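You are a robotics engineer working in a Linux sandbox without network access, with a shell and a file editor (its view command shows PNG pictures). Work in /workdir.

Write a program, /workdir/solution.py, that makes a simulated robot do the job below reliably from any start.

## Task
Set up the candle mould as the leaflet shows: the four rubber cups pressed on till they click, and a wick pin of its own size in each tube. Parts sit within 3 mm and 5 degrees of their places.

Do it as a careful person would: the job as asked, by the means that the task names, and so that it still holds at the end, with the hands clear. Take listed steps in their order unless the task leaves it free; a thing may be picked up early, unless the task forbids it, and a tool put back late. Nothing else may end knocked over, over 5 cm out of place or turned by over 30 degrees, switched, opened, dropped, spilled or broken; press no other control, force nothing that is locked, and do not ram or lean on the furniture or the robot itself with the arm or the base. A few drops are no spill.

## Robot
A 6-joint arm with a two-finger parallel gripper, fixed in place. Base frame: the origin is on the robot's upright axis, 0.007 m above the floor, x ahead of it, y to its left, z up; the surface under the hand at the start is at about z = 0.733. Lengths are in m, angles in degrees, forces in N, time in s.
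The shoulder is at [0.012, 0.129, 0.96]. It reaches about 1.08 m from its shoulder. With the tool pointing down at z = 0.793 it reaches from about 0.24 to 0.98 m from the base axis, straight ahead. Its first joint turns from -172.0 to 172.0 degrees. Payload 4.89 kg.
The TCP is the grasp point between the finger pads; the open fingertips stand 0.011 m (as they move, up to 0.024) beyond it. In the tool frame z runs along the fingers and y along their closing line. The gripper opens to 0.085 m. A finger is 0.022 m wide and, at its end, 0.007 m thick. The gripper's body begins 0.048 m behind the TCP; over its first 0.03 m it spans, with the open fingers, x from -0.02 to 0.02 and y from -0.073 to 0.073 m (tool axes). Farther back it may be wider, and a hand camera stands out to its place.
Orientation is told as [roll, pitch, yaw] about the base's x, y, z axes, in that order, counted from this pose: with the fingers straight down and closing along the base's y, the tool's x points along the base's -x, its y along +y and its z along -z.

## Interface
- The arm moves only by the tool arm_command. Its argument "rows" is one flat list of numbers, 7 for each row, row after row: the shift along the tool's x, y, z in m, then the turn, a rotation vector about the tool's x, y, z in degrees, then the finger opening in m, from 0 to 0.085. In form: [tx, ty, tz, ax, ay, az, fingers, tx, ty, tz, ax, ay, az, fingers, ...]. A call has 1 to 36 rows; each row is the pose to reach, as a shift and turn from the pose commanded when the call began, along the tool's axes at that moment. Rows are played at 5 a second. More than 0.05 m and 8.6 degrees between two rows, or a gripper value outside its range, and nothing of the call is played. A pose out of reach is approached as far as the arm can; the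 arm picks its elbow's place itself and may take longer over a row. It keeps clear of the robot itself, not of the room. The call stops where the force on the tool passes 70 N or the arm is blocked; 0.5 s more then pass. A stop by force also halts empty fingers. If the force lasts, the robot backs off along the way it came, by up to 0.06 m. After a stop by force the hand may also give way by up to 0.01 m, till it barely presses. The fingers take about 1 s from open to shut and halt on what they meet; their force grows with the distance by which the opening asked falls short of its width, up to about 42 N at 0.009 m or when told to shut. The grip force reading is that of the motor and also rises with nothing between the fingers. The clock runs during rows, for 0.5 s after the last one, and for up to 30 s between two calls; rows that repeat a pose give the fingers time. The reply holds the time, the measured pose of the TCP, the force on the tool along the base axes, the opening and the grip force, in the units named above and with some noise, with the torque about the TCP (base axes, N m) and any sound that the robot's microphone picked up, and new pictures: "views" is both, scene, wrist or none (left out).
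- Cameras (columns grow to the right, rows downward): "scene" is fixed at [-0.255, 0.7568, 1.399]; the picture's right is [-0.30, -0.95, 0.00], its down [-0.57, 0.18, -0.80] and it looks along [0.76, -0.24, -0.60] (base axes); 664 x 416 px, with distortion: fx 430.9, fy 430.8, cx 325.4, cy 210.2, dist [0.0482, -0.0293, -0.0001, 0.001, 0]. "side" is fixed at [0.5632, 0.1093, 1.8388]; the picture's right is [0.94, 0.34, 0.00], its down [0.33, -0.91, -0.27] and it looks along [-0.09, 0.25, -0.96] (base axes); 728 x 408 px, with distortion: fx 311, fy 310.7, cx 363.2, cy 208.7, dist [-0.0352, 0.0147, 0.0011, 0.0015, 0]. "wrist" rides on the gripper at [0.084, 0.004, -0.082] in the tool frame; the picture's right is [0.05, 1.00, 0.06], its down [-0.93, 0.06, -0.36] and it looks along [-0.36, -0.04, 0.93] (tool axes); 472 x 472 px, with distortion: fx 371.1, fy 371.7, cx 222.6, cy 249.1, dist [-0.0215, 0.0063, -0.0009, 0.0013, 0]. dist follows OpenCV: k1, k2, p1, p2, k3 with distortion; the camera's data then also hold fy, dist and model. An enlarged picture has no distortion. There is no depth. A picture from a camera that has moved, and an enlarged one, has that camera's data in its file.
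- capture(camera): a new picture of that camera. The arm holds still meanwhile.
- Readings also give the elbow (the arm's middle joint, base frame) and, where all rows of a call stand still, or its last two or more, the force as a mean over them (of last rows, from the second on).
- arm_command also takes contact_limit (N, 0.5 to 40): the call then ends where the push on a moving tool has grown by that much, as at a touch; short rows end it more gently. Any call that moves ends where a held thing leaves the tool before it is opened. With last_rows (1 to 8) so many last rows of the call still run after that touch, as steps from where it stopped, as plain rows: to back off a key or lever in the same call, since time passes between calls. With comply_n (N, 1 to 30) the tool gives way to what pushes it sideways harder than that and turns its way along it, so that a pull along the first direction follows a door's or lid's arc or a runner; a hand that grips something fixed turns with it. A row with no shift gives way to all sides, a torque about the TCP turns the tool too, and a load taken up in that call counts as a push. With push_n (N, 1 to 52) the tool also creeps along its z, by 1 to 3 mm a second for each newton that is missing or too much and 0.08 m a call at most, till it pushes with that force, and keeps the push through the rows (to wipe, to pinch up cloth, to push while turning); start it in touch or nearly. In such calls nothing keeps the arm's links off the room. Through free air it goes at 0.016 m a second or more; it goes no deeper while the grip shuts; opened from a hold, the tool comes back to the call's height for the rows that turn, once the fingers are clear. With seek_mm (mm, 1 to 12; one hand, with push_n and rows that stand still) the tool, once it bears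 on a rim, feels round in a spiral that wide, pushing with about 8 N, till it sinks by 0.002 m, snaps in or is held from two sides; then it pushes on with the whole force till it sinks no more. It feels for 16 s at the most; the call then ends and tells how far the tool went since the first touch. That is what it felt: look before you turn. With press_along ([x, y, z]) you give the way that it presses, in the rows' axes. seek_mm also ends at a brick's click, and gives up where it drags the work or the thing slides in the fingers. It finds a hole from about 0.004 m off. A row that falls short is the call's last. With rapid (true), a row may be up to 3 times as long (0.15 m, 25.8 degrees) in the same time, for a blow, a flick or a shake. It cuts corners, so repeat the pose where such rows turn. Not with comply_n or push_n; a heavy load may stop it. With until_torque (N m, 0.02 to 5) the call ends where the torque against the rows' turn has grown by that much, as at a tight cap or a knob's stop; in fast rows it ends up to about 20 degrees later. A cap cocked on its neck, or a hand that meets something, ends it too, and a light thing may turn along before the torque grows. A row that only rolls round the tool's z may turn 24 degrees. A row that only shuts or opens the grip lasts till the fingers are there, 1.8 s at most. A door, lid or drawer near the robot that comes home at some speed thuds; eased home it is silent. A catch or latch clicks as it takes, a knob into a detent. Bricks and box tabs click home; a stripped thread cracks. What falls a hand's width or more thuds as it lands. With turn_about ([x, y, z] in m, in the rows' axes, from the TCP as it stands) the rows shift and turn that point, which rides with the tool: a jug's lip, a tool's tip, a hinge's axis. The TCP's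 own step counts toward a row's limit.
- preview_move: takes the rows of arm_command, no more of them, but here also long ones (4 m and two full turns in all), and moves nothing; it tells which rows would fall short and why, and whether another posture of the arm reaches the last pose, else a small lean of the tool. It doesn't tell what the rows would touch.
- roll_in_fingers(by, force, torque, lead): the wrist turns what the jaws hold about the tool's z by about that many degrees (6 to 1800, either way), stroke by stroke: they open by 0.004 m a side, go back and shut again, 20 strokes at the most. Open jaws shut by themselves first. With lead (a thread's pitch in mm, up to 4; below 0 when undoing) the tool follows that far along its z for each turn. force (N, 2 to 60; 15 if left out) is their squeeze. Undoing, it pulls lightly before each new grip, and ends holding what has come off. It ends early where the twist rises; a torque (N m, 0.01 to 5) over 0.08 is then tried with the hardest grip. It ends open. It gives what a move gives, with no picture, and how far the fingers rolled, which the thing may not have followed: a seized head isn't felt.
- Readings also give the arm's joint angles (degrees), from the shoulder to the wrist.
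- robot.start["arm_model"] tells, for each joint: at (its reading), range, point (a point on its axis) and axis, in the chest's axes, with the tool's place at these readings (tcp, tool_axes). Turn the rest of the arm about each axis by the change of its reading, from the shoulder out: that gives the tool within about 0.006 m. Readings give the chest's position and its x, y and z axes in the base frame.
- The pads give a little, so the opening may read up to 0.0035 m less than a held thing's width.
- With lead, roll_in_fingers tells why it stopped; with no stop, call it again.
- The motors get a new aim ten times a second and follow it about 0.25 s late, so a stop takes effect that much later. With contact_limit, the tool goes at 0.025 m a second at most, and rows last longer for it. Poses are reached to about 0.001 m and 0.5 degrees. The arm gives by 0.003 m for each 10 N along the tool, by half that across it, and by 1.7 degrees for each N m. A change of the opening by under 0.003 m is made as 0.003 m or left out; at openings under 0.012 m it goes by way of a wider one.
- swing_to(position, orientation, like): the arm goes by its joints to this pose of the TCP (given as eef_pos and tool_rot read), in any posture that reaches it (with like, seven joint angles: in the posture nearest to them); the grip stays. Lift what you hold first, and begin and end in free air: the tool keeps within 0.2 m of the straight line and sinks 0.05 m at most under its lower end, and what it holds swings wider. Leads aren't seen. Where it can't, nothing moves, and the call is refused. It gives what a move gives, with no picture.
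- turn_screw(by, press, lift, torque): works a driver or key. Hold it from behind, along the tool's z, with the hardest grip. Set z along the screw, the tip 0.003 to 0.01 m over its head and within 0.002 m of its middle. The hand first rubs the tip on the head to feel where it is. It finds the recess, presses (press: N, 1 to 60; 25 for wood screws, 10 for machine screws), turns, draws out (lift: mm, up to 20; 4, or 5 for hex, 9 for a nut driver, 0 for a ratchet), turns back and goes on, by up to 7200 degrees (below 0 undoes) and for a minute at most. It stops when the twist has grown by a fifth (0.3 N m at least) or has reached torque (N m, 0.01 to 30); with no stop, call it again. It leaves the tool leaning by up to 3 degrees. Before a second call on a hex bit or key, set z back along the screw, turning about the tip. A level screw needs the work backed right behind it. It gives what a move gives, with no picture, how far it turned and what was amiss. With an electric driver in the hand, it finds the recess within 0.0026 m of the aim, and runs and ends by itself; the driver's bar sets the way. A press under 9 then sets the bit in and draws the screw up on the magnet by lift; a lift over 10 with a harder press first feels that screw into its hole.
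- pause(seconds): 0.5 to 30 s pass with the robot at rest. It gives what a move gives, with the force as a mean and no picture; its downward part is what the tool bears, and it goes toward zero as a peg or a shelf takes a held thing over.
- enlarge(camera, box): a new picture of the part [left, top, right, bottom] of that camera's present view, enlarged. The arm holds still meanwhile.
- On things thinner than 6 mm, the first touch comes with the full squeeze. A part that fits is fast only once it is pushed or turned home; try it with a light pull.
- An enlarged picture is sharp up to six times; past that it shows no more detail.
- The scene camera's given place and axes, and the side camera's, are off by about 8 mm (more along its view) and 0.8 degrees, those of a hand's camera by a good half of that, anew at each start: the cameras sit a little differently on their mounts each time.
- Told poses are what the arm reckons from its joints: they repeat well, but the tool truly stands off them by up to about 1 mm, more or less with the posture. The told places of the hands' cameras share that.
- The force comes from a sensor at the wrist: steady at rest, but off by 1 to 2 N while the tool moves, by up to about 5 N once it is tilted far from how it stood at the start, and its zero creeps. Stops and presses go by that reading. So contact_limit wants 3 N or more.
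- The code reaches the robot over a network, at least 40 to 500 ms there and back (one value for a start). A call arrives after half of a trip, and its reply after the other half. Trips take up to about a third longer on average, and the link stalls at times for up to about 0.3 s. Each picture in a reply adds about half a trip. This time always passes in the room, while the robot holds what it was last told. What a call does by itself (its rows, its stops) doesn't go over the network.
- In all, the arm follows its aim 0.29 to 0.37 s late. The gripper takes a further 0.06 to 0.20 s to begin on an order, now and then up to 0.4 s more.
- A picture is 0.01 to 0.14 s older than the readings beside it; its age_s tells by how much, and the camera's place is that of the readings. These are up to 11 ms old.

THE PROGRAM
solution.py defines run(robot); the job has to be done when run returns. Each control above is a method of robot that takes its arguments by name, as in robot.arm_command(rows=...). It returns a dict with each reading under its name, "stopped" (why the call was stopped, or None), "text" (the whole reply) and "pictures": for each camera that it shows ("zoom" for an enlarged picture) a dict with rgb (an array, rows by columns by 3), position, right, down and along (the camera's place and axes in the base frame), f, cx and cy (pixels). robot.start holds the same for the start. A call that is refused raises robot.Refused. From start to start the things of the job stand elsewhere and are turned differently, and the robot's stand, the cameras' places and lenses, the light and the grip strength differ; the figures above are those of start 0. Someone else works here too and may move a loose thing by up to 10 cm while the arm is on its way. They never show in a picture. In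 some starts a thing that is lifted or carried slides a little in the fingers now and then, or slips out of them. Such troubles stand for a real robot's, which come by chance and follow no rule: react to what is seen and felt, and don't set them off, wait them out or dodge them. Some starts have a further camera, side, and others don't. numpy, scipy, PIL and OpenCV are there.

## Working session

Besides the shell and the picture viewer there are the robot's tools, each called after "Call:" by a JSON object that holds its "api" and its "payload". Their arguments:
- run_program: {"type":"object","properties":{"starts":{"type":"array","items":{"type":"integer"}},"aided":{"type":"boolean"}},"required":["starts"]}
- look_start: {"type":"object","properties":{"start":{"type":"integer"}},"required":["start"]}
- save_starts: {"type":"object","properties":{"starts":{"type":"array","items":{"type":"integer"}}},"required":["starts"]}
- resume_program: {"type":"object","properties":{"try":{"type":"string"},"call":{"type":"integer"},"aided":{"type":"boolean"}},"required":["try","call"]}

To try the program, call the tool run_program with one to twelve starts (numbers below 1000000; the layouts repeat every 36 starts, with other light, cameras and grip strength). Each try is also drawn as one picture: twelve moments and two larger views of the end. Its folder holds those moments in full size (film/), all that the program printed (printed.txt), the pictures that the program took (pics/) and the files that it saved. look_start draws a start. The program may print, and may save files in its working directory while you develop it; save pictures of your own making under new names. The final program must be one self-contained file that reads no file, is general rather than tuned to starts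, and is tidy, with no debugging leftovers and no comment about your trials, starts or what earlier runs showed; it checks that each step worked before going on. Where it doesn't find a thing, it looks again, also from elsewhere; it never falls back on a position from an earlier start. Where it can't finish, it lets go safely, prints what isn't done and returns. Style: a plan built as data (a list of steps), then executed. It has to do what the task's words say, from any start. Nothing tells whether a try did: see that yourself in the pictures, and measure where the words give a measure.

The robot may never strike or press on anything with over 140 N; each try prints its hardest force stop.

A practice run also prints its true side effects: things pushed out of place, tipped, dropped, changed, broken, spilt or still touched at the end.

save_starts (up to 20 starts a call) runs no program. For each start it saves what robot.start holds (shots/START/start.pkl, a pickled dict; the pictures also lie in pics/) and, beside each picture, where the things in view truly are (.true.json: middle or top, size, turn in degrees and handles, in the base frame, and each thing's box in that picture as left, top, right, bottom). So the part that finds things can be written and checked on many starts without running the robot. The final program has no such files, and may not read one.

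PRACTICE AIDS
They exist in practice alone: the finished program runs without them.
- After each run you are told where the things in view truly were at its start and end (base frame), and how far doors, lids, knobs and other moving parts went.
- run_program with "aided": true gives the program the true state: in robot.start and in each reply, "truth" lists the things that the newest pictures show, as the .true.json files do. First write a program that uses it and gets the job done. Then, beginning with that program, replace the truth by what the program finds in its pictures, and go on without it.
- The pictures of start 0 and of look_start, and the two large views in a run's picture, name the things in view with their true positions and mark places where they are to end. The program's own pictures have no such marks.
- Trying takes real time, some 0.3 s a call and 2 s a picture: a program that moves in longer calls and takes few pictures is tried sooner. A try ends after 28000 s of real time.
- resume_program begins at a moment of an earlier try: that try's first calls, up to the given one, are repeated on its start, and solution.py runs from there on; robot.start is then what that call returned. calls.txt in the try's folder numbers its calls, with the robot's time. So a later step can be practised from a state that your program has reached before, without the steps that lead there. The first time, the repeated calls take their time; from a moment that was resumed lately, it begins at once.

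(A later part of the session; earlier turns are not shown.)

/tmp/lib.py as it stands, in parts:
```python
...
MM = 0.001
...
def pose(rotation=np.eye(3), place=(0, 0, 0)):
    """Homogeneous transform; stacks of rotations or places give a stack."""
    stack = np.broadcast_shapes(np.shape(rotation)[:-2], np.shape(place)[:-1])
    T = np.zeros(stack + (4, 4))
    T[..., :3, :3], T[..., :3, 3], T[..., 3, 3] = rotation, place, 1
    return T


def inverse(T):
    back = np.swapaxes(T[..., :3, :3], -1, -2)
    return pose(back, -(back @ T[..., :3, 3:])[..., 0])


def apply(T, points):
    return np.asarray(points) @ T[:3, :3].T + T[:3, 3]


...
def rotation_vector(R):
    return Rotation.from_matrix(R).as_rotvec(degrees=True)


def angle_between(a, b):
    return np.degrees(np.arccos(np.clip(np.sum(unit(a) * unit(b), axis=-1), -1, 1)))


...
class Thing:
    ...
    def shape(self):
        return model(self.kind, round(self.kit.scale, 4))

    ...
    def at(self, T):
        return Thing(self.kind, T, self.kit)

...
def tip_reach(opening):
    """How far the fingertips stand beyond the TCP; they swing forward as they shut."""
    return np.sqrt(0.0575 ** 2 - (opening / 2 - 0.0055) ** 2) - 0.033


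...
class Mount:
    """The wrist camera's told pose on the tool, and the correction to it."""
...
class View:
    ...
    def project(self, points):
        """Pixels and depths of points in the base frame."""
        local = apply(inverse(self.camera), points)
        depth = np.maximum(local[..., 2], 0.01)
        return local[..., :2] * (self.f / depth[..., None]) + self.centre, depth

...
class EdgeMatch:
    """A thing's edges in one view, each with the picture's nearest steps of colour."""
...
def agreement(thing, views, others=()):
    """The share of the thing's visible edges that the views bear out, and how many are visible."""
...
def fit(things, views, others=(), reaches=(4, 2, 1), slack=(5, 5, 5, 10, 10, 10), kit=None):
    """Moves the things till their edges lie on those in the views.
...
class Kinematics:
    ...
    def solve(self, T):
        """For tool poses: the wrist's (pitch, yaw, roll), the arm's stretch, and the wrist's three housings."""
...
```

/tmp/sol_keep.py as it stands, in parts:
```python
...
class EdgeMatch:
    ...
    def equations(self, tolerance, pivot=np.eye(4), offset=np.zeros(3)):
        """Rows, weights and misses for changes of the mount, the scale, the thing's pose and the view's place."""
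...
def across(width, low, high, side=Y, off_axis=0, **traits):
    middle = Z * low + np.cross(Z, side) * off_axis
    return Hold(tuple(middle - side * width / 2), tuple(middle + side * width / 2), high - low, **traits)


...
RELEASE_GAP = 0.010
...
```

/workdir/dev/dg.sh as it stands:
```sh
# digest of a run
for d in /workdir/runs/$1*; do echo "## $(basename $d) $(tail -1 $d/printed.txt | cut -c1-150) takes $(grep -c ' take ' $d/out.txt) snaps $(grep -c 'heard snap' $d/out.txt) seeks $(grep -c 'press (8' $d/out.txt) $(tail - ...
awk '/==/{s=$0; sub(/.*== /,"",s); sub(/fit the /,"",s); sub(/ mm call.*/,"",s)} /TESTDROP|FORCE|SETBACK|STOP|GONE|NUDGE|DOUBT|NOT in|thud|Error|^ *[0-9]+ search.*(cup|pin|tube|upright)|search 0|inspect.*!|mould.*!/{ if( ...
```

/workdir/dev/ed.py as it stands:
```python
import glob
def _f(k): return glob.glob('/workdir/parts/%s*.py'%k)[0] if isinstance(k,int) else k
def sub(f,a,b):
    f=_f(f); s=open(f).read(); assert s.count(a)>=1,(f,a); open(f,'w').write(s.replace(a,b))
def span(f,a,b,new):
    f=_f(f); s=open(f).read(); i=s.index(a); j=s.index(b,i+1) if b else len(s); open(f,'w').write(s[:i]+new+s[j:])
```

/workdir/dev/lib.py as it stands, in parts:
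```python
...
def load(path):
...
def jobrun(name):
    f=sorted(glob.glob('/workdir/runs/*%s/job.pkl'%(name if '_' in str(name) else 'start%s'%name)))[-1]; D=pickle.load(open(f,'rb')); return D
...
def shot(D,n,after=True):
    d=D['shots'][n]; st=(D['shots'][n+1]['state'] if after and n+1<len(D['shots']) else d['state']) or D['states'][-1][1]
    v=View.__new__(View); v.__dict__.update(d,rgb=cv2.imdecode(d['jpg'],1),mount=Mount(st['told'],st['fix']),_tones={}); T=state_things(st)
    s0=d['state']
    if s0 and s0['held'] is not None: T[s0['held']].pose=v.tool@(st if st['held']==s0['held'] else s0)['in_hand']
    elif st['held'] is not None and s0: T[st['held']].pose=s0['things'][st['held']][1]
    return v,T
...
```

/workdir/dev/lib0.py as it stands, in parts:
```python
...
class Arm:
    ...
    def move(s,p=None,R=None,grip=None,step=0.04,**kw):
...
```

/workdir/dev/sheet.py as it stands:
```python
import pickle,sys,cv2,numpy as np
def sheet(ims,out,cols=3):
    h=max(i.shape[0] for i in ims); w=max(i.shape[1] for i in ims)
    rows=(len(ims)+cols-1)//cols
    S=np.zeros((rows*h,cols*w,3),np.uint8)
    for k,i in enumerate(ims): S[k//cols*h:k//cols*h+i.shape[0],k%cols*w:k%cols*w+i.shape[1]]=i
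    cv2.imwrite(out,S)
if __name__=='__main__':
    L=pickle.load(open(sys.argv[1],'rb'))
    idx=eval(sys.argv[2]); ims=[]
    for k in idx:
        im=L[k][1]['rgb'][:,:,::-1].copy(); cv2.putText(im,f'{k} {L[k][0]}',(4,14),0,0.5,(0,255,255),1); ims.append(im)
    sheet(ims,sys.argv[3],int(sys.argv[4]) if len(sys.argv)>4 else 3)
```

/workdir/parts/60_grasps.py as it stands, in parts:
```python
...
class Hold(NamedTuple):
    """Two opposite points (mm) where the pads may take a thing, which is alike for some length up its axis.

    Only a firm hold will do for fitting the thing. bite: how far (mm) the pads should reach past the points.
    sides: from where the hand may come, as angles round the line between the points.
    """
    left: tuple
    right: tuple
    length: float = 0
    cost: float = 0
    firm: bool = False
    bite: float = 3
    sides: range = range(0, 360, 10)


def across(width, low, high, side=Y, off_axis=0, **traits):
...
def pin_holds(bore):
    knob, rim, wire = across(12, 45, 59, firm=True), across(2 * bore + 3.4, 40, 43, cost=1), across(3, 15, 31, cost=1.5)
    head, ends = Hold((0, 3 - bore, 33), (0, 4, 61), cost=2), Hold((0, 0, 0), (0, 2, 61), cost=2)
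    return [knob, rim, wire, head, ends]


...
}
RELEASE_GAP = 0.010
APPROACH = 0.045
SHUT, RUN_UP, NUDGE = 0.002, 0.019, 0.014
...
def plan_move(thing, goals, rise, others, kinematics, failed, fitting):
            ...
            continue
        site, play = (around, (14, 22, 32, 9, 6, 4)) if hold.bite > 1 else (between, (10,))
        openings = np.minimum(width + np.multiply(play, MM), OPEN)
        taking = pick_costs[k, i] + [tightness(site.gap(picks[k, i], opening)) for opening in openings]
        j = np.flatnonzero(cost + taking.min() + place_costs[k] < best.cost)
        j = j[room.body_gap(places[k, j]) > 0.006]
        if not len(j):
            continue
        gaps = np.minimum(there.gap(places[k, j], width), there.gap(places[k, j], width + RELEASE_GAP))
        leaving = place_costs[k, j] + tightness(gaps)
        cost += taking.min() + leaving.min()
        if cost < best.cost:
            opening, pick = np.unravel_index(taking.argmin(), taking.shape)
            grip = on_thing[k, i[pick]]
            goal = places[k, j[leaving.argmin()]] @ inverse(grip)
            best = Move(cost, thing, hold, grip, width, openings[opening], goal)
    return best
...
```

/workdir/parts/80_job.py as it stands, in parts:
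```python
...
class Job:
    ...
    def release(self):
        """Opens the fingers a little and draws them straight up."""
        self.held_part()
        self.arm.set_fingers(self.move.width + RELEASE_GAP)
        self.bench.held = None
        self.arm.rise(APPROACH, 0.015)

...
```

Call:
{"api": "run_program", "payload": {"starts": [79,80,81,82]}}

```text
start 79: the program ran to its end; ended at 2460 s after 1600 calls; force stops 0; side effects: cm pin0 on the floor; picture: runs/027_start79/film.png
truly, at the start (base frame, m): candle mould base middle [0.603, 0.466, 0.745], turned 41.0 degrees; oak upright middle [0.281, 0.78, 0.789], turned 139.0 degrees; oak upright middle [0.379, 0.695, 0.789], turned 139.0 degrees; holed rail middle [0.378, 0.792, 0.751], turned -41.0 degrees; slim pewter tube middle [0.786, 0.508, 0.742], turned -99.0 degrees; slim wick pin middle [0.705, 0.333, 0.752], turned 41.0 degrees; stout pewter tube middle [0.817, 0.126, 0.782], turned 121.0 degrees; stout wick pin middle [1.009, 0.316, 0.741], turned -43.0 degrees; stout pewter tube middle [0.948, 0.372, 0.782], turned -96.0 degrees; stout wick pin middle [0.889, 0.183, 0.741], turned 113.0 degrees; slim pewter tube middle [0.714, 0.416, 0.749], turned 42.0 degrees; slim wick pin middle [0.735, 0.218, 0.745], turned -164.0 degrees; rubber cup middle [0.159, 0.698, 0.738], turned 17.0 degrees; rubber cup middle [0.336, 0.665, 0.745], turned 138.0 degrees; rubber cup middle [0.457, 0.64, 0.738], turned -55.0 degrees; rubber cup middle [0.341, 0.724, 0.745], turned 83.0 degrees
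truly, at the end (base frame, m): candle mould base middle [0.603, 0.466, 0.745], turned 41.0 degrees; oak upright middle [0.688, 0.54, 0.792], turned 131.0 degrees; oak upright middle [0.518, 0.391, 0.792], turned -49.0 degrees; holed rail middle [0.603, 0.466, 0.83], turned 41.0 degrees; slim pewter tube middle [0.547, 0.416, 0.802], turned -163.0 degrees; slim wick pin middle [0.459, 0.582, 0.005], turned 139.0 degrees; stout pewter tube middle [0.583, 0.448, 0.802], turned -167.0 degrees; stout wick pin middle [0.583, 0.448, 0.846], turned -45.0 degrees; stout pewter tube middle [0.624, 0.483, 0.802], turned 116.0 degrees; stout wick pin middle [0.624, 0.483, 0.846], turned -144.0 degrees; slim pewter tube middle [0.659, 0.515, 0.802], turned 150.0 degrees; slim wick pin middle [0.548, 0.416, 0.846], turned -38.0 degrees; rubber cup middle [0.623, 0.483, 0.749], turned -179.0 degrees; rubber cup middle [0.546, 0.416, 0.749], turned 106.0 degrees; rubber cup middle [0.583, 0.448, 0.749], turned 130.0 degrees; rubber cup middle [0.659, 0.515, 0.749], turned -39.0 degrees
Stopped, as no slim pin was found. Not done: fit the slim pin at +81 mm; check the finished mould.

start 80: the program ran to its end; ended at 1017 s after 549 calls; force stops 0; side effects: none; picture: runs/027_start80/film.png
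truly, at the start (base frame, m): candle mould base middle [0.646, 0.439, 0.751], turned 34.0 degrees; oak upright middle [0.352, 0.748, 0.796], turned 129.0 degrees; oak upright middle [0.435, 0.644, 0.796], turned 129.0 degrees; holed rail middle [0.452, 0.742, 0.757], turned -51.0 degrees; slim pewter tube middle [0.677, 0.237, 0.797], turned -20.0 degrees; slim wick pin middle [0.678, 0.137, 0.751], turned -160.0 degrees; stout pewter tube middle [0.906, 0.1, 0.789], turned 10.0 degrees; stout wick pin middle [0.775, 0.162, 0.774], turned -150.0 degrees; stout pewter tube middle [0.8, -0.003, 0.789], turned -60.0 degrees; stout wick pin middle [0.687, 0.036, 0.747], turned -102.0 degrees; slim pewter tube middle [0.64, 0.16, 0.748], turned 10.0 degrees; slim wick pin middle [0.768, 0.222, 0.758], turned 41.0 degrees; rubber cup middle [0.216, 0.806, 0.744], turned 155.0 degrees; rubber cup middle [0.392, 0.566, 0.751], turned -12.0 degrees; rubber cup middle [0.38, 0.697, 0.751], turned -32.0 degrees; rubber cup middle [0.503, 0.588, 0.744], turned 13.0 degrees
truly, at the end (base frame, m): candle mould base middle [0.646, 0.439, 0.751], turned 34.0 degrees; oak upright middle [0.741, 0.505, 0.8], turned 125.0 degrees; oak upright middle [0.551, 0.373, 0.8], turned 124.0 degrees; holed rail middle [0.646, 0.439, 0.838], turned 35.0 degrees; slim pewter tube middle [0.71, 0.483, 0.81], turned -167.0 degrees; slim wick pin middle [0.584, 0.395, 0.854], turned -112.0 degrees; stout pewter tube middle [0.669, 0.455, 0.81], turned -103.0 degrees; stout wick pin middle [0.669, 0.455, 0.854], turned 82.0 degrees; stout pewter tube middle [0.624, 0.423, 0.81], turned -154.0 degrees; stout wick pin middle [0.625, 0.423, 0.854], turned 178.0 degrees; slim pewter tube middle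 [0.584, 0.395, 0.81], turned -164.0 degrees; slim wick pin middle [0.709, 0.483, 0.854], turned -112.0 degrees; rubber cup middle [0.669, 0.454, 0.755], turned -80.0 degrees; rubber cup middle [0.709, 0.482, 0.755], turned 83.0 degrees; rubber cup middle [0.623, 0.423, 0.755], turned -108.0 degrees; rubber cup middle [0.583, 0.395, 0.755], turned -48.0 degrees
The candle mould is set up.

start 81: the program ran to its end; ended at 1032 s after 525 calls; force stops 0; side effects: none; picture: runs/027_start81/film.png
truly, at the start (base frame, m): candle mould base middle [0.479, 0.508, 0.748], turned 132.0 degrees; oak upright middle [0.214, 0.821, 0.792], turned 136.0 degrees; oak upright middle [0.309, 0.728, 0.792], turned 135.0 degrees; holed rail middle [0.313, 0.828, 0.753], turned -44.0 degrees; slim pewter tube middle [0.561, 0.282, 0.744], turned -120.0 degrees; slim wick pin middle [0.638, 0.221, 0.747], turned 119.0 degrees; stout pewter tube middle [0.76, 0.293, 0.793], turned -81.0 degrees; stout wick pin middle [0.795, 0.175, 0.744], turned -120.0 degrees; stout pewter tube middle [0.726, 0.156, 0.786], turned 64.0 degrees; stout wick pin middle [0.877, 0.289, 0.744], turned 160.0 degrees; slim pewter tube middle [0.689, 0.52, 0.744], turned -121.0 degrees; slim wick pin middle [0.56, 0.306, 0.747], turned 75.0 degrees; rubber cup middle [0.158, 0.831, 0.748], turned -27.0 degrees; rubber cup middle [0.235, 0.679, 0.748], turned -83.0 degrees; rubber cup middle [0.35, 0.699, 0.748], turned 155.0 degrees; rubber cup middle [0.384, 0.665, 0.74], turned 120.0 degrees
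truly, at the end (base frame, m): candle mould base middle [0.479, 0.508, 0.748], turned 132.0 degrees; oak upright middle [0.557, 0.422, 0.796], turned -138.0 degrees; oak upright middle [0.4, 0.593, 0.796], turned 42.0 degrees; holed rail middle [0.479, 0.508, 0.835], turned 133.0 degrees; slim pewter tube middle [0.532, 0.451, 0.807], turned 12.0 degrees; slim wick pin middle [0.426, 0.565, 0.851], turned 26.0 degrees; stout pewter tube middle [0.498, 0.487, 0.807], turned -176.0 degrees; stout wick pin middle [0.498, 0.488, 0.851], turned 21.0 degrees; stout pewter tube middle [0.461, 0.528, 0.807], turned 46.0 degrees; stout wick pin middle [0.461, 0.528, 0.851], turned -114.0 degrees; slim pewter tube middle [0.427, 0.565, 0.807], turned 8.0 degrees; slim wick pin middle [0.532, 0.45, 0.851], turned 141.0 degrees; rubber cup middle [0.497, 0.487, 0.752], turned -93.0 degrees; rubber cup middle [0.531, 0.451, 0.752], turned 5.0 degrees; rubber cup middle [0.427, 0.565, 0.752], turned -77.0 degrees; rubber cup middle [0.46, 0.528, 0.752], turned -53.0 degrees
The candle mould is set up.

start 82: the program ran to its end; ended at 1382 s after 614 calls; force stops 0; side effects: none; picture: runs/027_start82/film.png
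truly, at the start (base frame, m): candle mould base middle [0.57, 0.542, 0.763], turned -149.0 degrees; oak upright middle [0.206, 0.786, 0.809], turned 114.0 degrees; oak upright middle [0.327, 0.698, 0.809], turned -46.0 degrees; holed rail middle [0.335, 0.799, 0.769], turned -46.0 degrees; slim pewter tube middle [0.602, 0.261, 0.76], turned 37.0 degrees; slim wick pin middle [0.535, 0.325, 0.763], turned -163.0 degrees; stout pewter tube middle [0.696, 0.138, 0.802], turned 83.0 degrees; stout wick pin middle [0.71, 0.264, 0.767], turned -153.0 degrees; stout pewter tube middle [0.802, 0.101, 0.802], turned -28.0 degrees; stout wick pin middle [0.886, 0.271, 0.759], turned -145.0 degrees; slim pewter tube middle [0.64, 0.364, 0.768], turned 35.0 degrees; slim wick pin middle [0.645, 0.224, 0.763], turned 119.0 degrees; rubber cup middle [0.145, 0.683, 0.756], turned -86.0 degrees; rubber cup middle [0.348, 0.638, 0.763], turned 115.0 degrees; rubber cup middle [0.252, 0.641, 0.763], turned 27.0 degrees; rubber cup middle [0.294, 0.602, 0.763], turned -103.0 degrees
truly, at the end (base frame, m): candle mould base middle [0.57, 0.542, 0.763], turned -149.0 degrees; oak upright middle [0.671, 0.604, 0.813], turned -59.0 degrees; oak upright middle [0.469, 0.48, 0.813], turned 121.0 degrees; holed rail middle [0.57, 0.542, 0.853], turned 31.0 degrees; slim pewter tube middle [0.502, 0.5, 0.824], turned 124.0 degrees; slim wick pin middle [0.502, 0.499, 0.869], turned -73.0 degrees; stout pewter tube middle [0.546, 0.527, 0.824], turned -82.0 degrees; stout wick pin middle [0.594, 0.556, 0.869], turned 136.0 degrees; stout pewter tube middle [0.594, 0.556, 0.824], turned 165.0 degrees; stout wick pin middle [0.546, 0.527, 0.869], turned 105.0 degrees; slim pewter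 tube middle [0.636, 0.584, 0.824], turned 140.0 degrees; slim wick pin middle [0.636, 0.584, 0.869], turned -143.0 degrees; rubber cup middle [0.637, 0.583, 0.767], turned 74.0 degrees; rubber cup middle [0.503, 0.501, 0.767], turned -111.0 degrees; rubber cup middle [0.594, 0.557, 0.767], turned -74.0 degrees; rubber cup middle [0.546, 0.527, 0.767], turned 0.0 degrees
The candle mould is set up.
```

```bash
cd /workdir && bash dev/dg.sh 027 20; rm -f runs/*/pics/*
```

```text
## 027_start79 Stopped, as no slim pin was found. Not done: fit the slim pin at +81 mm; check the finished mould. takes 19 snaps 4 seeks 1 2460 END fmax 3.5 cpu 519 mem 630
  -- cup at -29
 184 inspect cup[0.159 0.7 0.734]/0 [-0.8 0.7 -1.2] v23:0.43/81! 
 201 search 1/1 2s v25-27 cup[0.16 0.699 0.734]/1:1.70
  -- slim tube at +81
 769 inspect slim tube[0.714 0.417 0.746]/86 [-2.6 0.2 -1.4] v102:0.39/177! 
 788 search 1/1 9s v104-106 slim tube[0.717 0.417 0.746]/86:1.02
  -- slim pin at -81
1077 inspect slim pin[0.547 0.414 0.839]/6 [-0.9 -1.3 -5.7] v143:0.48/81 v144:0.14/61! 
1080   heard thud, thud, thud, thud
1093 search 0/1 4s v145-147
  -- slim pin at +81
1238 search 0/1 26s v160-174
1288 search 0/1 6s v175-178
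1313 search 1/1 5s v179-182 slim pin[0.28 1.077 0.75]/131:0.09
1331 inspect slim pin[0.278 1.079 0.746]/131 [-1.8 2.1 -3.4] v183:0.10/141! 
1331 search 0/1 5s v179-182
1356 search 0/1 6s v185-188
1356 SETBACK no slim pin was found  call 750
1416 search 0/1 24s v189-203
1461 search 0/1 6s v204-207
## 027_start80 The candle mould is set up. takes 18 snaps 4 seeks 0 1016 END fmax 3.0 cpu 123 mem 596
  -- cup at +81
 333   DOUBT cup[0.503 0.589 0.744]/0 v43:0.17/110
 333 SETBACK the cup is no longer where it was  call 179
 339 inspect cup[0.5 0.591 0.744]/0 [-3.1 2.6 0.4] v44:0.05/86! 
 352 search 1/1 3s v46-48 cup[0.502 0.506 0.743]/0:1.74
## 027_start81 The candle mould is set up. takes 17 snaps 4 seeks 3 1031 END fmax 4.1 cpu 125 mem 577
  -- cup at -81
 162   STOP row 4: the held thing left the tool
  -- cup at -29
 243   STOP row 4: the held thing left the tool
  -- cup at +29
 314   STOP row 4: the held thing left the tool
## 027_start82 The candle mould is set up. takes 20 snaps 4 seeks 4 1379 END fmax 1.6 cpu 162 mem 632
  -- cup at +29
 355   STOP row 5: the held thing left the tool
  -- slim tube at +81
 884   STOP row 7: the held thing left the tool
 887 SETBACK the slim tube didn't get to its place  call 392
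 910 search 1/1 9s v102-104 slim tube[0.781 0.477 0.759]/86:1.15
  -- slim pin at +81
1255 inspect slim pin[0.645 0.221 0.757]/85 [-0.2 -1.4 -2.8] v144:0.40/156! 
1274 search 1/1 5s v146-148 slim pin[0.644 0.219 0.757]/75:0.85
```

```bash
cd /workdir && awk '$1>=1005 && $1<=1100' runs/027_start79/out.txt | cut -c1-200; grep -n "slim pin" runs/027_start79/out.txt | head -8 | cut -c1-200; cat dev/v.py
```

```text
1005   lower short -0.3 
1010   held [0.1 0.1] -0.0 w0.1/16N v136:0.86/148 
1025   held [0 0.1] 0.0 w0.1/17N v137:0.87/148 
1029   lower short 3.5 touch
1039 inspect slim pin[0.486 0.559 0.737]/75 [0.2 -0.1 -1.9] v138:0.83/155 v139:0.83/157 
1039 take cost 2.5 hold 0 tilt 25>50 open +32 call 530
1050   lower short -0.2 
1055   held [-0.2 -0.2] -0.1 w0.1/19N v141:0.83/52 
1063   held [0 0] 0.1 w0.1/19N v142:0.76/55 
1063   mould [-1.8 0.3 0] v142:0.63/142 
1068   lower short 0.9 
1077   mould [1.3 -0.2 -0.2] v144:0.76/954 
1077 inspect slim pin[0.547 0.414 0.839]/6 [-0.9 -1.3 -5.7] v143:0.48/81 v144:0.14/61! 
1080   heard thud, thud, thud, thud
1093 search 0/1 4s v145-147
192: 987 == fit the slim pin at -81 mm call 509
193: 995 inspect slim pin[0.706 0.332 0.75]/110 [-0.2 -0.5 0.7] v133:0.80/159 v134:0.82/142 
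199:1039 inspect slim pin[0.486 0.559 0.737]/75 [0.2 -0.1 -1.9] v138:0.83/155 v139:0.83/157 
207:1077 inspect slim pin[0.547 0.414 0.839]/6 [-0.9 -1.3 -5.7] v143:0.48/81 v144:0.14/61! 
210:1106 inspect slim pin[0.735 0.218 0.743]/111 [-0.8 -0.3 0] v148:0.89/157 v149:0.83/152 
216:1148 inspect slim pin[0.486 0.562 0.738]/75 [0.4 1.4 0.9] v153:0.83/155 v154:0.82/148 
224:1182 inspect slim pin[0.549 0.416 0.844]/0 [0.4 0.1 -0.7] v158:0.79/104 v159:0.81/101 
225:1182   in_place slim pin -81 [0.7 -0.2 -0.6][0 0 0]  
exec(open('dev/lib.py').read())
ims=[]; size=int(os.environ.get('S',300))
for a in sys.argv[1:]:
    name,ns=a.split(':'); D=jobrun(name)
    for n in ns.split(','):
        v,T=shot(D,int(n.strip('r'))); im=draw(v,[] if 'r' in n else T,T,size=size); cv2.putText(im,'%s:%s %s'%(name,n,v.by[0]),(4,14),0,.45,(0,255,255)); ims.append(im)
sheet(ims,'v/x.png',min(len(ims),1500//size))
```

```bash
cd /workdir && S=500 python dev/v.py "027_start79:141,142,142r,143,143r,144r"
```

```text
(no output)
```

View /workdir/v/x.png

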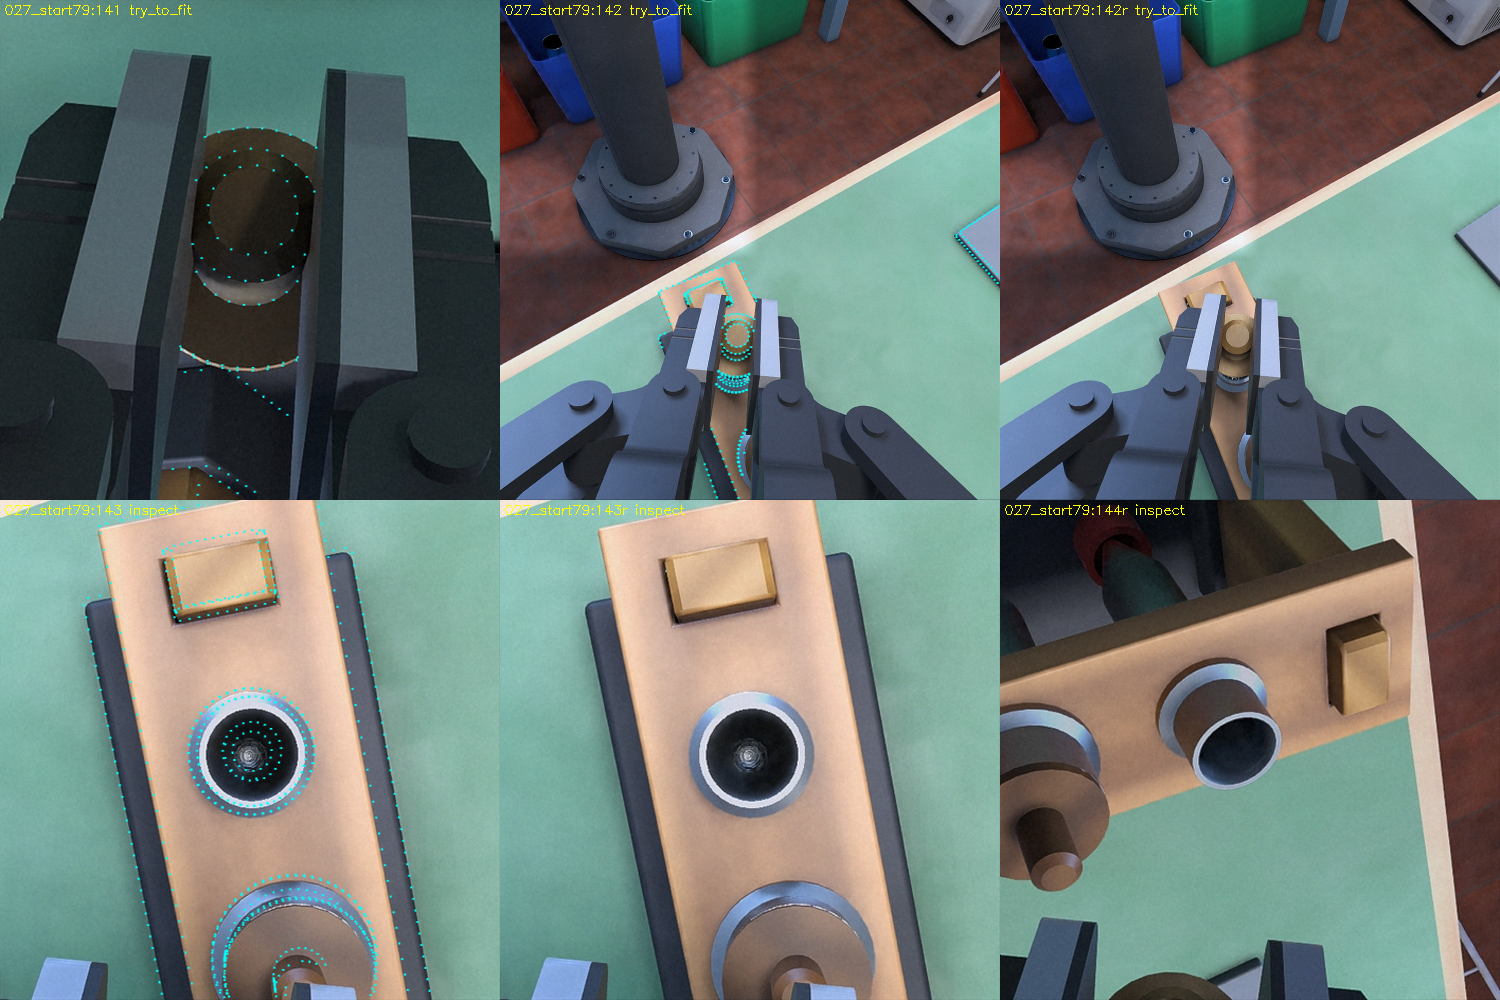

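```bash
cd /workdir && python - <<'EOF'
exec(open('dev/lib.py').read())
D=jobrun('027_start79')
for n in (141,142,143,144,158,159): print(n,D['shots'][n]['opening'],D['shots'][n]['state']['asked'],D['shots'][n]['state']['calls'],D['shots'][n]['state']['kit'][0])
st=D['shots'][142]['state']; ih=st['in_hand']; s=st['kit'][0]
# pad corners in the pin's frame
for x in (-11,11): print(apply(inverse(ih),[x*MM,0,tip_reach(.011)])/MM/s)
EOF
grep -n "" runs/027_start79/calls.txt | sed -n 538,556p; cat dev/resume.py
```

```text
141 0.0112 0.0061384 537 0.9282293766471984
142 0.0112 0.0061384 543 0.9282293766471984
143 0.0212 0.0211384 548 0.9282293766471984
144 0.0212 0.0211384 550 0.9282293766471984
158 0.0208 0.0211384 605 0.9282293766471984
159 0.0208 0.0211384 607 0.9282293766471984
[-0.29492093  0.02573441 43.5186058 ]
[-15.50426715   0.02510729  61.69592692]
538:538 1060.6 s arm_command
539:539 1062.6 s arm_command
540:540 1062.8 s enlarge
541:541 1063.1 s enlarge
542:542 1063.4 s enlarge
543:543 1063.7 s enlarge
544:544 1067.5 s arm_command
545:545 1069.2 s arm_command
546:546 1071.0 s arm_command
547:547 1073.0 s arm_command
548:548 1073.2 s enlarge
549:549 1077.0 s arm_command
550:550 1077.2 s enlarge
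551:551 1080.0 s arm_command
552:552 1082.3 s arm_command
553:553 1082.5 s enlarge
554:554 1082.8 s enlarge
555:555 1083.1 s enlarge
556:556 1083.4 s enlarge
# usage: resume.py run call [extra.py]  -> writes solution.py that goes on from the step that began at that call
exec(open('dev/lib.py').read())
import base64,zlib
D=jobrun(sys.argv[1]); call=int(sys.argv[2]); title,st=[(t,s) for t,s in D['states'] if s and s['calls']==call and t!='restore'][-1]
start=dict(D['start']); start['pictures']={k:{**p,'rgb':p['rgb']*0} for k,p in start['pictures'].items()}
src=''.join(open(f).read() for f in sorted(glob.glob('parts/*.py')))+open('dev/debug.py').read()
src+='\nimport base64,zlib\nRESUME=pickle.loads(zlib.decompress(base64.b64decode(%r)))\n'%base64.b64encode(zlib.compress(pickle.dumps((start,st))))
src+='PLAN=PLAN[[s.title for s in PLAN].index(%r):]\n'%title
for f in sys.argv[3:]: src+=open(f).read() if f.endswith('.py') else f+'\n'
open('solution.py','w').write(src); print(title)
```

```bash
cd /workdir && cat > /tmp/e3.py <<'EOF'
exec(open('dev/ed.py').read())
sub(60,'''    sides: from where the hand may come, as angles round the line between the points.
''','''    sides: from where the hand may come, as angles round the line between the points. release: how much
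    wider (mm) the fingers open to let go; they must not then match another width of the thing and catch it.
''')
sub(60,'''    sides: range = range(0, 360, 10)
''','''    sides: range = range(0, 360, 10)
    release: float = 10
''')
sub(60,'''    knob, rim, wire = across(12, 45, 59, firm=True), across(2 * bore + 3.4, 40, 43, cost=1), across(3, 15, 31, cost=1.5)
''','''    knob = across(12, 45, 59, firm=True, release=6)
    rim, wire = across(2 * bore + 3.4, 40, 43, cost=1), across(3, 15, 31, cost=1.5)
''')
sub(60,'RELEASE_GAP = 0.010\n','')
sub(60,'width + RELEASE_GAP','width + hold.release * MM')
sub(80,'self.move.width + RELEASE_GAP','self.move.width + self.move.hold.release * MM')
EOF
python /tmp/e3.py; grep -n RELEASE_GAP parts/* dev/*.py; cat dev/lib.py | cut -c1-220; python - <<'EOF'
exec(open('dev/lib.py').read())
EOF
S=375 python dev/v.py "027_start79:23,24,102,103" "027_start82:144,145" "025_start76:104,105"
```

```text
import os
os.environ['OPENBLAS_NUM_THREADS']='1'
import pickle,sys,json,time,glob
sys.path.insert(0,'/workdir/dev')
from sheet import sheet
for _f in sorted(glob.glob('/workdir/parts/*.py')): exec(compile(open(_f).read(),_f,'exec'))
cv2.setNumThreads(1)
np.set_printoptions(suppress=True,linewidth=170,legacy='1.25')
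def toolpose(r): return pose(Rotation.from_euler('xyz',r['tool_rot'],degrees=True).as_matrix()@np.diag([-1.,1,-1]),r['eef_pos'])
def load(path):
    D=pickle.load(open(path,'rb')); st=D['start']; w=st['pictures']['wrist']
    m=Mount(inverse(toolpose(st))@camera_pose(w),pose())
    if 'views' in D:
        V=[]
        for n,d in D['views']:
            v=View.__new__(View); v.__dict__.update(d,mount=m,_tones={}); V.append((n,v))
        return st,m,V
    V=[];L=D['log'];i=0
    while i<len(L):
        n=4 if L[i][0] in('survey','cal','tray','rack') else 2 if L[i][0]=='fing' else 1
        V.append((L[i][0],View([l[1] for l in L[i:i+n]],m,L[i][3]['grip_width']))); i+=n
    return st,m,V
def draw(view,things,others=(),crop=None,size=472,colour=(255,255,0)):
    im=view.rgb[:,:,::-1].copy(); lo=np.zeros(2); k=size/max(im.shape[:2])
    if crop is not None:
        uv=view.project(crop.skin)[0]; c=(uv.min(0)+uv.max(0))/2; h=(uv.max(0)-uv.min(0)).max()*0.7; lo=c-h; k=size/(2*h)
    im=cv2.warpAffine(im,np.column_stack([np.eye(2)*k,-lo*k]),(size,size),flags=cv2.INTER_CUBIC)
    for t in things:
        e=t.shape.outline(apply(inverse(t.pose),view.camera[:3,3])); P=apply(t.pose,e[:,:3])
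        if t.kind!='pads': P=P[view.shows(P,[o for o in others if o is not t])]
        for u in (view.project(P)[0]-lo)*k: cv2.circle(im,tuple(int(round(x*16)) for x in u),8,colour,-1,cv2.LINE_AA,4)
    return im
NAMES={'candle mould base':'base','oak upright':'upright','holed rail':'rail','slim pewter tube':'slim tube','stout pewter tube':'stout tube','slim wick pin':'slim pin','stout wick pin':'stout pin','rubber cup':'cup'}
SURVEYS=sorted(glob.glob('/workdir/runs/00[46]_*/log.pkl')+glob.glob('/workdir/runs/01[345]_*/log.pkl'))
def scene(s):
    f=[f for f in SURVEYS if f.split('/')[3].split('start')[1]==str(s)][-1]; st,m,V=load(f)
    m.fix,sc,lv,grey,T=pickle.load(open(f.replace('log.pkl','things.pkl'),'rb')); kit=Kit(sc,lv,grey)
    return st,V,[Thing(k,P,kit) for k,P in T]
def jobrun(name):
    f=sorted(glob.glob('/workdir/runs/*%s/job.pkl'%(name if '_' in str(name) else 'start%s'%name)))[-1]; D=pickle.load(open(f,'rb')); return D
def state_things(st):
    kit=Kit(*st['kit']); return [Thing(k,P,kit) for k,P in st['things']]
def shot(D,n,after=True):
    d=D['shots'][n]; st=(D['shots'][n+1]['state'] if after and n+1<len(D['shots']) else d['state']) or D['states'][-1][1]
    v=View.__new__(View); v.__dict__.update(d,rgb=cv2.imdecode(d['jpg'],1),mount=Mount(st['told'],st['fix']),_tones={}); T=state_things(st)
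    s0=d['state']
    if s0 and s0['held'] is not None: T[s0['held']].pose=v.tool@(st if st['held']==s0['held'] else s0)['in_hand']
    elif st['held'] is not None and s0: T[st['held']].pose=s0['things'][st['held']][1]
    return v,T
def fakejob(D,st):
    class R: start=D['start']; Refused=KeyError
    job=Job(R); b=job.bench; job.arm.mount.fix=st['fix']; b.kit=Kit(*st['kit']); b.things=[Thing(k,P,b.kit) for k,P in st['things']]
    b.mould=[b.things[i] for i in st['mould']]; b.missing=b.new(*st['missing']); b.tabletop=st['tabletop']; job.fitted={Seat(*s):b.things[i] for s,i in st['fitted'].items()}
    return job
def mv(m): return '%.1f/h%d/%.0f>%.0f/o%.0f/to%.0f'%(m.cost,HOLDS[m.thing.kind].index(m.hold),angle_between((m.thing.pose@m.grip)[:3,2],-Z),angle_between((m.goal@m.grip)[:3,2],-Z),(m.opening-m.width)/MM,angle_between(m.g
```

View /workdir/v/x.png

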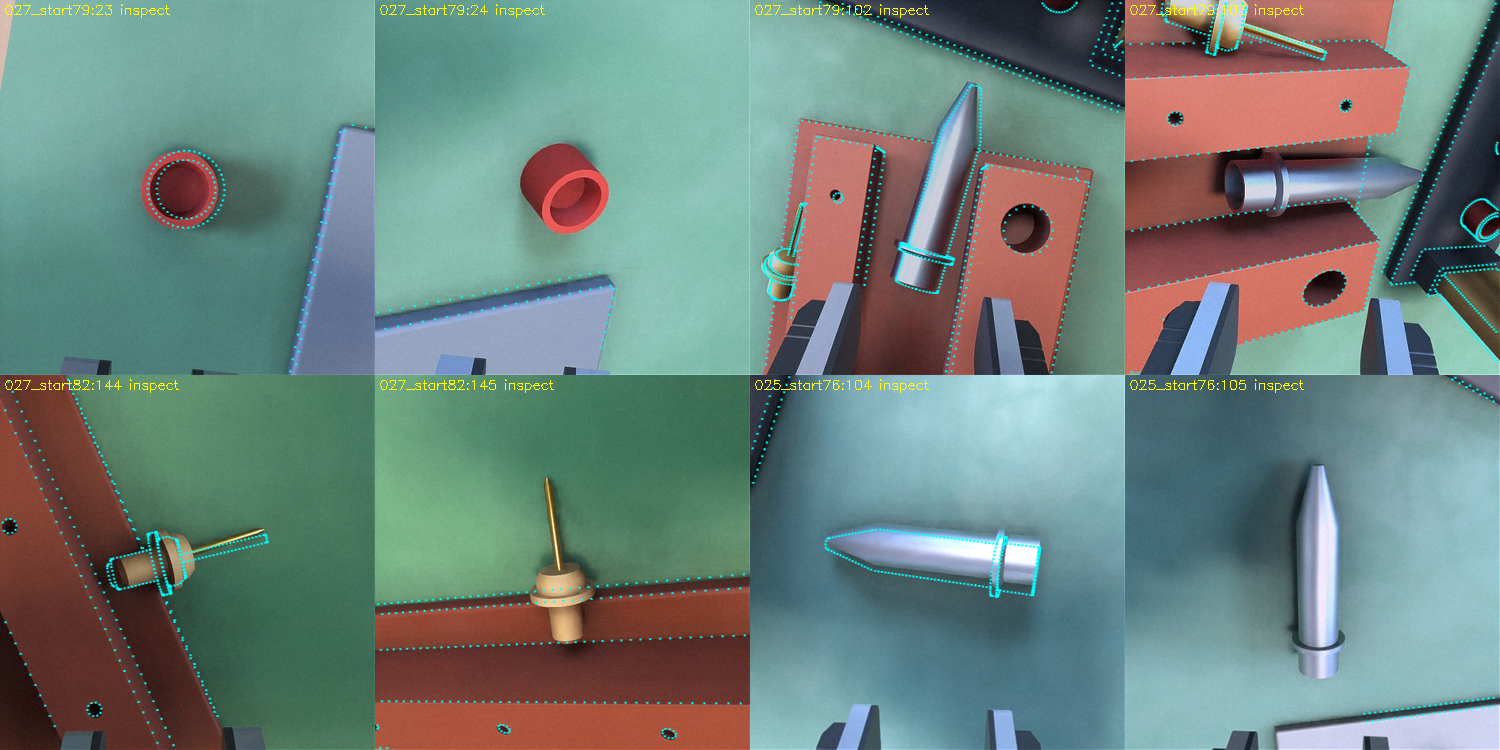

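```bash
cd /workdir && cat > dev/t20.py <<'EOF'
# how good was the mount gauge: refit it on the inspect views of the run (things free), report the change
exec(open('dev/lib.py').read())
for name in sys.argv[1:]:
  for f in sorted(glob.glob('runs/%s*/job.pkl'%name)):
    D=pickle.load(open(f,'rb')); S=D['shots']; st0=D['states'][1][1]; m=Mount(st0['told'],st0['fix'].copy()); groups=[]
    for n in range(len(S)-2):
        if S[n]['by'][0]=='inspect' and S[n+1]['by'][0]=='inspect' and (not groups or groups[-1][0]!=n-1):
            a,T=shot(D,n); b,T=shot(D,n+1); a.mount=b.mount=m
            c=np.array(a.rgb.shape[1::-1])/2; t=min(T,key=lambda t:sum(np.linalg.norm(v.project(t.middle)[0]-np.array(v.rgb.shape[1::-1])/2) for v in(a,b)))
            groups.append((n,t,[a,b],T))
    groups=[g for g in groups if agreement(g[1],g[2],g[3])[0]>.5 and not g[1].large]
    before=np.mean([agreement(*g[1:])[0] for g in groups])
    for it in range(3):
        H=np.diag(1/np.r_[4*MM,4*MM,8*MM,[.008]*3]**2); g6=np.zeros(6)
        for n,t,V,T in groups:
            fit([t],V,T,(2,1),(3,3,3,4,4,4)); piv=pose(place=t.middle)
            A=np.diag(1/np.r_[[9]*6,1e-9,[3*MM]*3,[.07]*3,[.35*MM]*6]**2); p=np.zeros(19)
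            for j,v in enumerate(V):
                rows,w,mi=EdgeMatch(v,t,T,2*MM).equations(1.2*MM,piv); c=np.r_[:13,13+3*j:16+3*j]; A[np.ix_(c,c)]+=rows.T*w@rows; p[c]+=rows.T*w@mi
            K=A[:6,6:]@np.linalg.inv(A[6:,6:]); H+=A[:6,:6]-K@A[6:,:6]; g6+=p[:6]-K@p[6:]
        for k in (7,8,9):
            v,_=shot(D,k); v.mount=m; rows,w,mi=EdgeMatch(v,Thing('pads',v.tool,t.kit),(),1.5*MM).equations(.6*MM); rows=rows[:,:6]; H+=rows.T*w@rows; g6+=rows.T*w@mi
        ch=np.linalg.solve(H,g6); m.fix=m.fix@pose(Rotation.from_rotvec(ch[3:]).as_matrix(),ch[:3])
    for n,t,V,T in groups: fit([t],V,T,(2,1),(3,3,3,4,4,4))
    d=inverse(st0['fix'])@m.fix
    print(f.split('/')[1],len(groups),'fix',(st0['fix'][:3,3]/MM).round(1),rotation_vector(st0['fix'][:3,:3]).round(2),'change',(d[:3,3]/MM).round(1),rotation_vector(d[:3,:3]).round(2),'at .24',(apply(d,[0,0,.24])/MM-[0,0,240]).round(1),'%.2f>%.2f'%(before,np.mean([agreement(*g[1:])[0] for g in groups])),flush=True)
EOF
timeout 560 python dev/t20.py 025 027
```

```text
025_start75 34 fix [ 1.3  2.1 -5.1] [-0.25  0.17  0.08] change [ 0.   0.1 -0.2] [ 0.01 -0.02 -0.01] at .24 [-0.1  0.  -0.2] 0.80>0.84
025_start76 38 fix [ 5.  -3.  -8.8] [-0.66  0.07 -0.14] change [ 0.1  0.  -0.1] [ 0.02 -0.02  0.04] at .24 [-0.  -0.1 -0.1] 0.82>0.82
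025_start77 35 fix [-2.7 -2.9 -1.2] [0.04 0.04 0.46] change [ 0.2 -0.  -0. ] [-0.03 -0.1   0.03] at .24 [-0.2  0.1 -0. ] 0.81>0.82
025_start78 34 fix [ 0.8  4.2 -0.5] [-0.28 -0.18  0.33] change [-0.   0.  -0.1] [ 0.01  0.01 -0.02] at .24 [-0.  -0.  -0.1] 0.81>0.83
027_start79 37 fix [ 3.8  1.3 -3.1] [-0.64  0.12  0.29] change [-0.6  0.1 -0.1] [ 0.06  0.23 -0.17] at .24 [ 0.4 -0.2 -0.1] 0.81>0.84
027_start80 35 fix [ 2.7 -1.5 -9.8] [ 0.02 -0.09  0.  ] change [ 0.2 -0.  -0. ] [-0.02 -0.05  0.06] at .24 [-0.1  0.1 -0. ] 0.82>0.84
027_start81 34 fix [-0.9 -0.6 -5.5] [-0.12  0.32  0.09] change [-0.2 -0.1 -0. ] [-0.04  0.08 -0.02] at .24 [ 0.2  0.1 -0. ] 0.84>0.85
027_start82 37 fix [-1.5 -2.6  3.9] [-0.14 -0.07  0.34] change [-0.2  0.1 -0.1] [ 0.07  0.07 -0.05] at .24 [ 0.1 -0.2 -0.1] 0.82>0.84
```

```bash
cd /workdir && cat > dev/t21.py <<'EOF'
exec(open('dev/lib.py').read())
for name,n in (('027_start79',23),('027_start79',102),('027_start82',144),('025_start76',104)):
    D=jobrun(name); a,T=shot(D,n,False); b,_=shot(D,n+1,False); V=[a,b]
    t=min(T,key=lambda t:sum(np.linalg.norm(v.project(t.middle)[0]-np.array(v.rgb.shape[1::-1])/2) for v in V))
    _,T2=shot(D,n+6); t2=min((u for u in T2 if u.kind==t.kind),key=lambda u:np.linalg.norm(u.middle-t.middle))
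    O=[o for o in T if o is not t]
    sc=lambda t:[round(agreement(t,[v],O)[0],2) for v in V]
    print(name,n,t.kind,'start off',((t.middle-t2.middle)/MM).round(1),round(angle_between(t.axis,t2.axis),1),sc(t),'later pose',sc(t2))
    for reaches in ((6,3,1.5,1),(3,1.5,1),(6,6,4,3,2,1.5,1),(2,1.5,1)):
        g=t.at(t.pose); fit([g],V,O,reaches,(4,4,4,6,6,6)); print('   ',reaches,((g.middle-t2.middle)/MM).round(1),round(angle_between(g.axis,t2.axis),1),sc(g))
    g=t.at(t2.pose); fit([g],V,O,(2,1.5,1),(4,4,4,6,6,6)); print('    from later',((g.middle-t2.middle)/MM).round(1),round(angle_between(g.axis,t2.axis),1),sc(g))
EOF
python dev/t21.py; grep -A8 "184 inspect cup" runs/027_start79/out.txt | cut -c1-150
```

```text
027_start79 23 cup start off [-0.7  0.6  0.9] 0.4 [0.39, 0.92] later pose [0.37, 0.36]
    (6, 3, 1.5, 1) [-1.4  1.5 -0.5] 0.3 [0.43, 0.89]
    (3, 1.5, 1) [-1.4  1.4 -0.4] 0.4 [0.43, 0.9]
    (6, 6, 4, 3, 2, 1.5, 1) [-1.4  1.5 -0.5] 0.2 [0.43, 0.89]
    (2, 1.5, 1) [-1.4  1.4 -0.4] 0.4 [0.43, 0.89]
    from later [-1.4  0.9  0.1] 0.7 [0.4, 0.91]
027_start79 102 slim tube start off [ 1.9 -0.   1.8] 1.2 [0.43, 0.26] later pose [0.48, 0.53]
    (6, 3, 1.5, 1) [ 0.1  0.1 -0.6] 0.4 [0.47, 0.52]
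    (3, 1.5, 1) [ 0.4  0.1 -0.2] 0.4 [0.46, 0.52]
    (6, 6, 4, 3, 2, 1.5, 1) [-0.8  0.   0.5] 1.8 [0.6, 0.76]
    (2, 1.5, 1) [ 1.4 -0.7  1.4] 1.2 [0.4, 0.31]
    from later [ 0.2  0.  -0.6] 0.5 [0.46, 0.53]
027_start82 144 slim pin start off [1.5 2.8 4.1] 17.6 [0.33, 0.34] later pose [0.8, 0.78]
    (6, 3, 1.5, 1) [1.3 1.4 1.4] 11.4 [0.41, 0.43]
    (3, 1.5, 1) [2.6 3.2 2.8] 15.7 [0.38, 0.34]
    (6, 6, 4, 3, 2, 1.5, 1) [0.4 0.2 0.5] 0.1 [0.81, 0.81]
    (2, 1.5, 1) [1.9 3.1 3.5] 17.2 [0.36, 0.35]
    from later [0.4 0.2 0.5] 0.1 [0.81, 0.81]
025_start76 104 slim tube start off [2.4 2.1 0.1] 1.2 [0.31, 0.2] later pose [0.67, 0.59]
    (6, 3, 1.5, 1) [ 0.6  0.5 -3.3] 0.6 [0.61, 0.33]
    (3, 1.5, 1) [1.8 1.2 1.8] 1.3 [0.4, 0.38]
    (6, 6, 4, 3, 2, 1.5, 1) [ 0.  -0.2 -3.3] 0.5 [0.56, 0.36]
    (2, 1.5, 1) [1.9 1.1 2.6] 1.4 [0.41, 0.39]
    from later [-0.2 -0.1  0.4] 0.2 [0.68, 0.59]
 184 inspect cup[0.159 0.7 0.734]/0 [-0.8 0.7 -1.2] v23:0.43/81! 
 201 search 1/1 2s v25-27 cup[0.16 0.699 0.734]/1:1.70
 214 inspect cup[0.458 0.641 0.737]/0 [0 -0.3 1.7] v28:0.91/81 v29:0.92/107 
 214 take cost 0.1 hold 0 tilt 0>0 open +32 call 127
 221   lower short 0.4 
 226   held [-0.2 -0.1] 0.1 w-5.2/12N v31:0.87/68 
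 233   held [-0.1 -0.1] 0.1 w-5.2/12N v32:0.76/68 
 233   mould [0 0.2 0] v32:0.80/235 
 236   lower short 8.8 touch
```

```bash
cd /workdir && cat > dev/t22.py <<'EOF'
exec(open('dev/lib.py').read())
R=[]
for name in sys.argv[1:]:
  for f in sorted(glob.glob('runs/%s*/job.pkl'%name)):
    D=pickle.load(open(f,'rb')); S=D['shots']; last=-9
    for n in range(min(len(S)-2,160)):
        if S[n]['by'][0]=='inspect' and S[n+1]['by'][0]=='inspect' and last!=n-1:
            last=n; a,T=shot(D,n,False); b,_=shot(D,n+1,False); V=[a,b]
            t=min(T,key=lambda t:sum(np.linalg.norm(v.project(t.middle)[0]-np.array(v.rgb.shape[1::-1])/2) for v in V)); O=[o for o in T if o is not t]
            if t.large: continue
            row=[]
            for reaches in ((6,3,1.5,1),(6,6,4,3,2,1.5,1),(6,4,3,2,1.5,1)):
                g=t.at(t.pose); fit([g],V,O,reaches,(4,4,4,6,6,6)); row.append(min(agreement(g,[v],O)[0] for v in V))
            R.append(row)
            if np.ptp(row)>.05: print(f.split('/')[1],n,t.kind,np.round(row,2),flush=True)
print(len(R),np.mean(R,0).round(3),(np.array(R)<.5).sum(0))
EOF
timeout 570 python dev/t22.py 024 025 027
```

```text
024_start70 104 slim tube [0.14 0.23 0.14]
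024_start71 107 slim tube [0.55 0.49 0.24]
025_start75 55 upright [0.8  0.74 0.8 ]
025_start77 85 slim tube [0.57 0.59 0.43]
027_start79 102 slim tube [0.47 0.6  0.49]
027_start80 86 stout tube [0.35 0.71 0.39]
027_start82 144 slim pin [0.41 0.81 0.4 ]
437 [0.783 0.785 0.782] [12  9 14]
```

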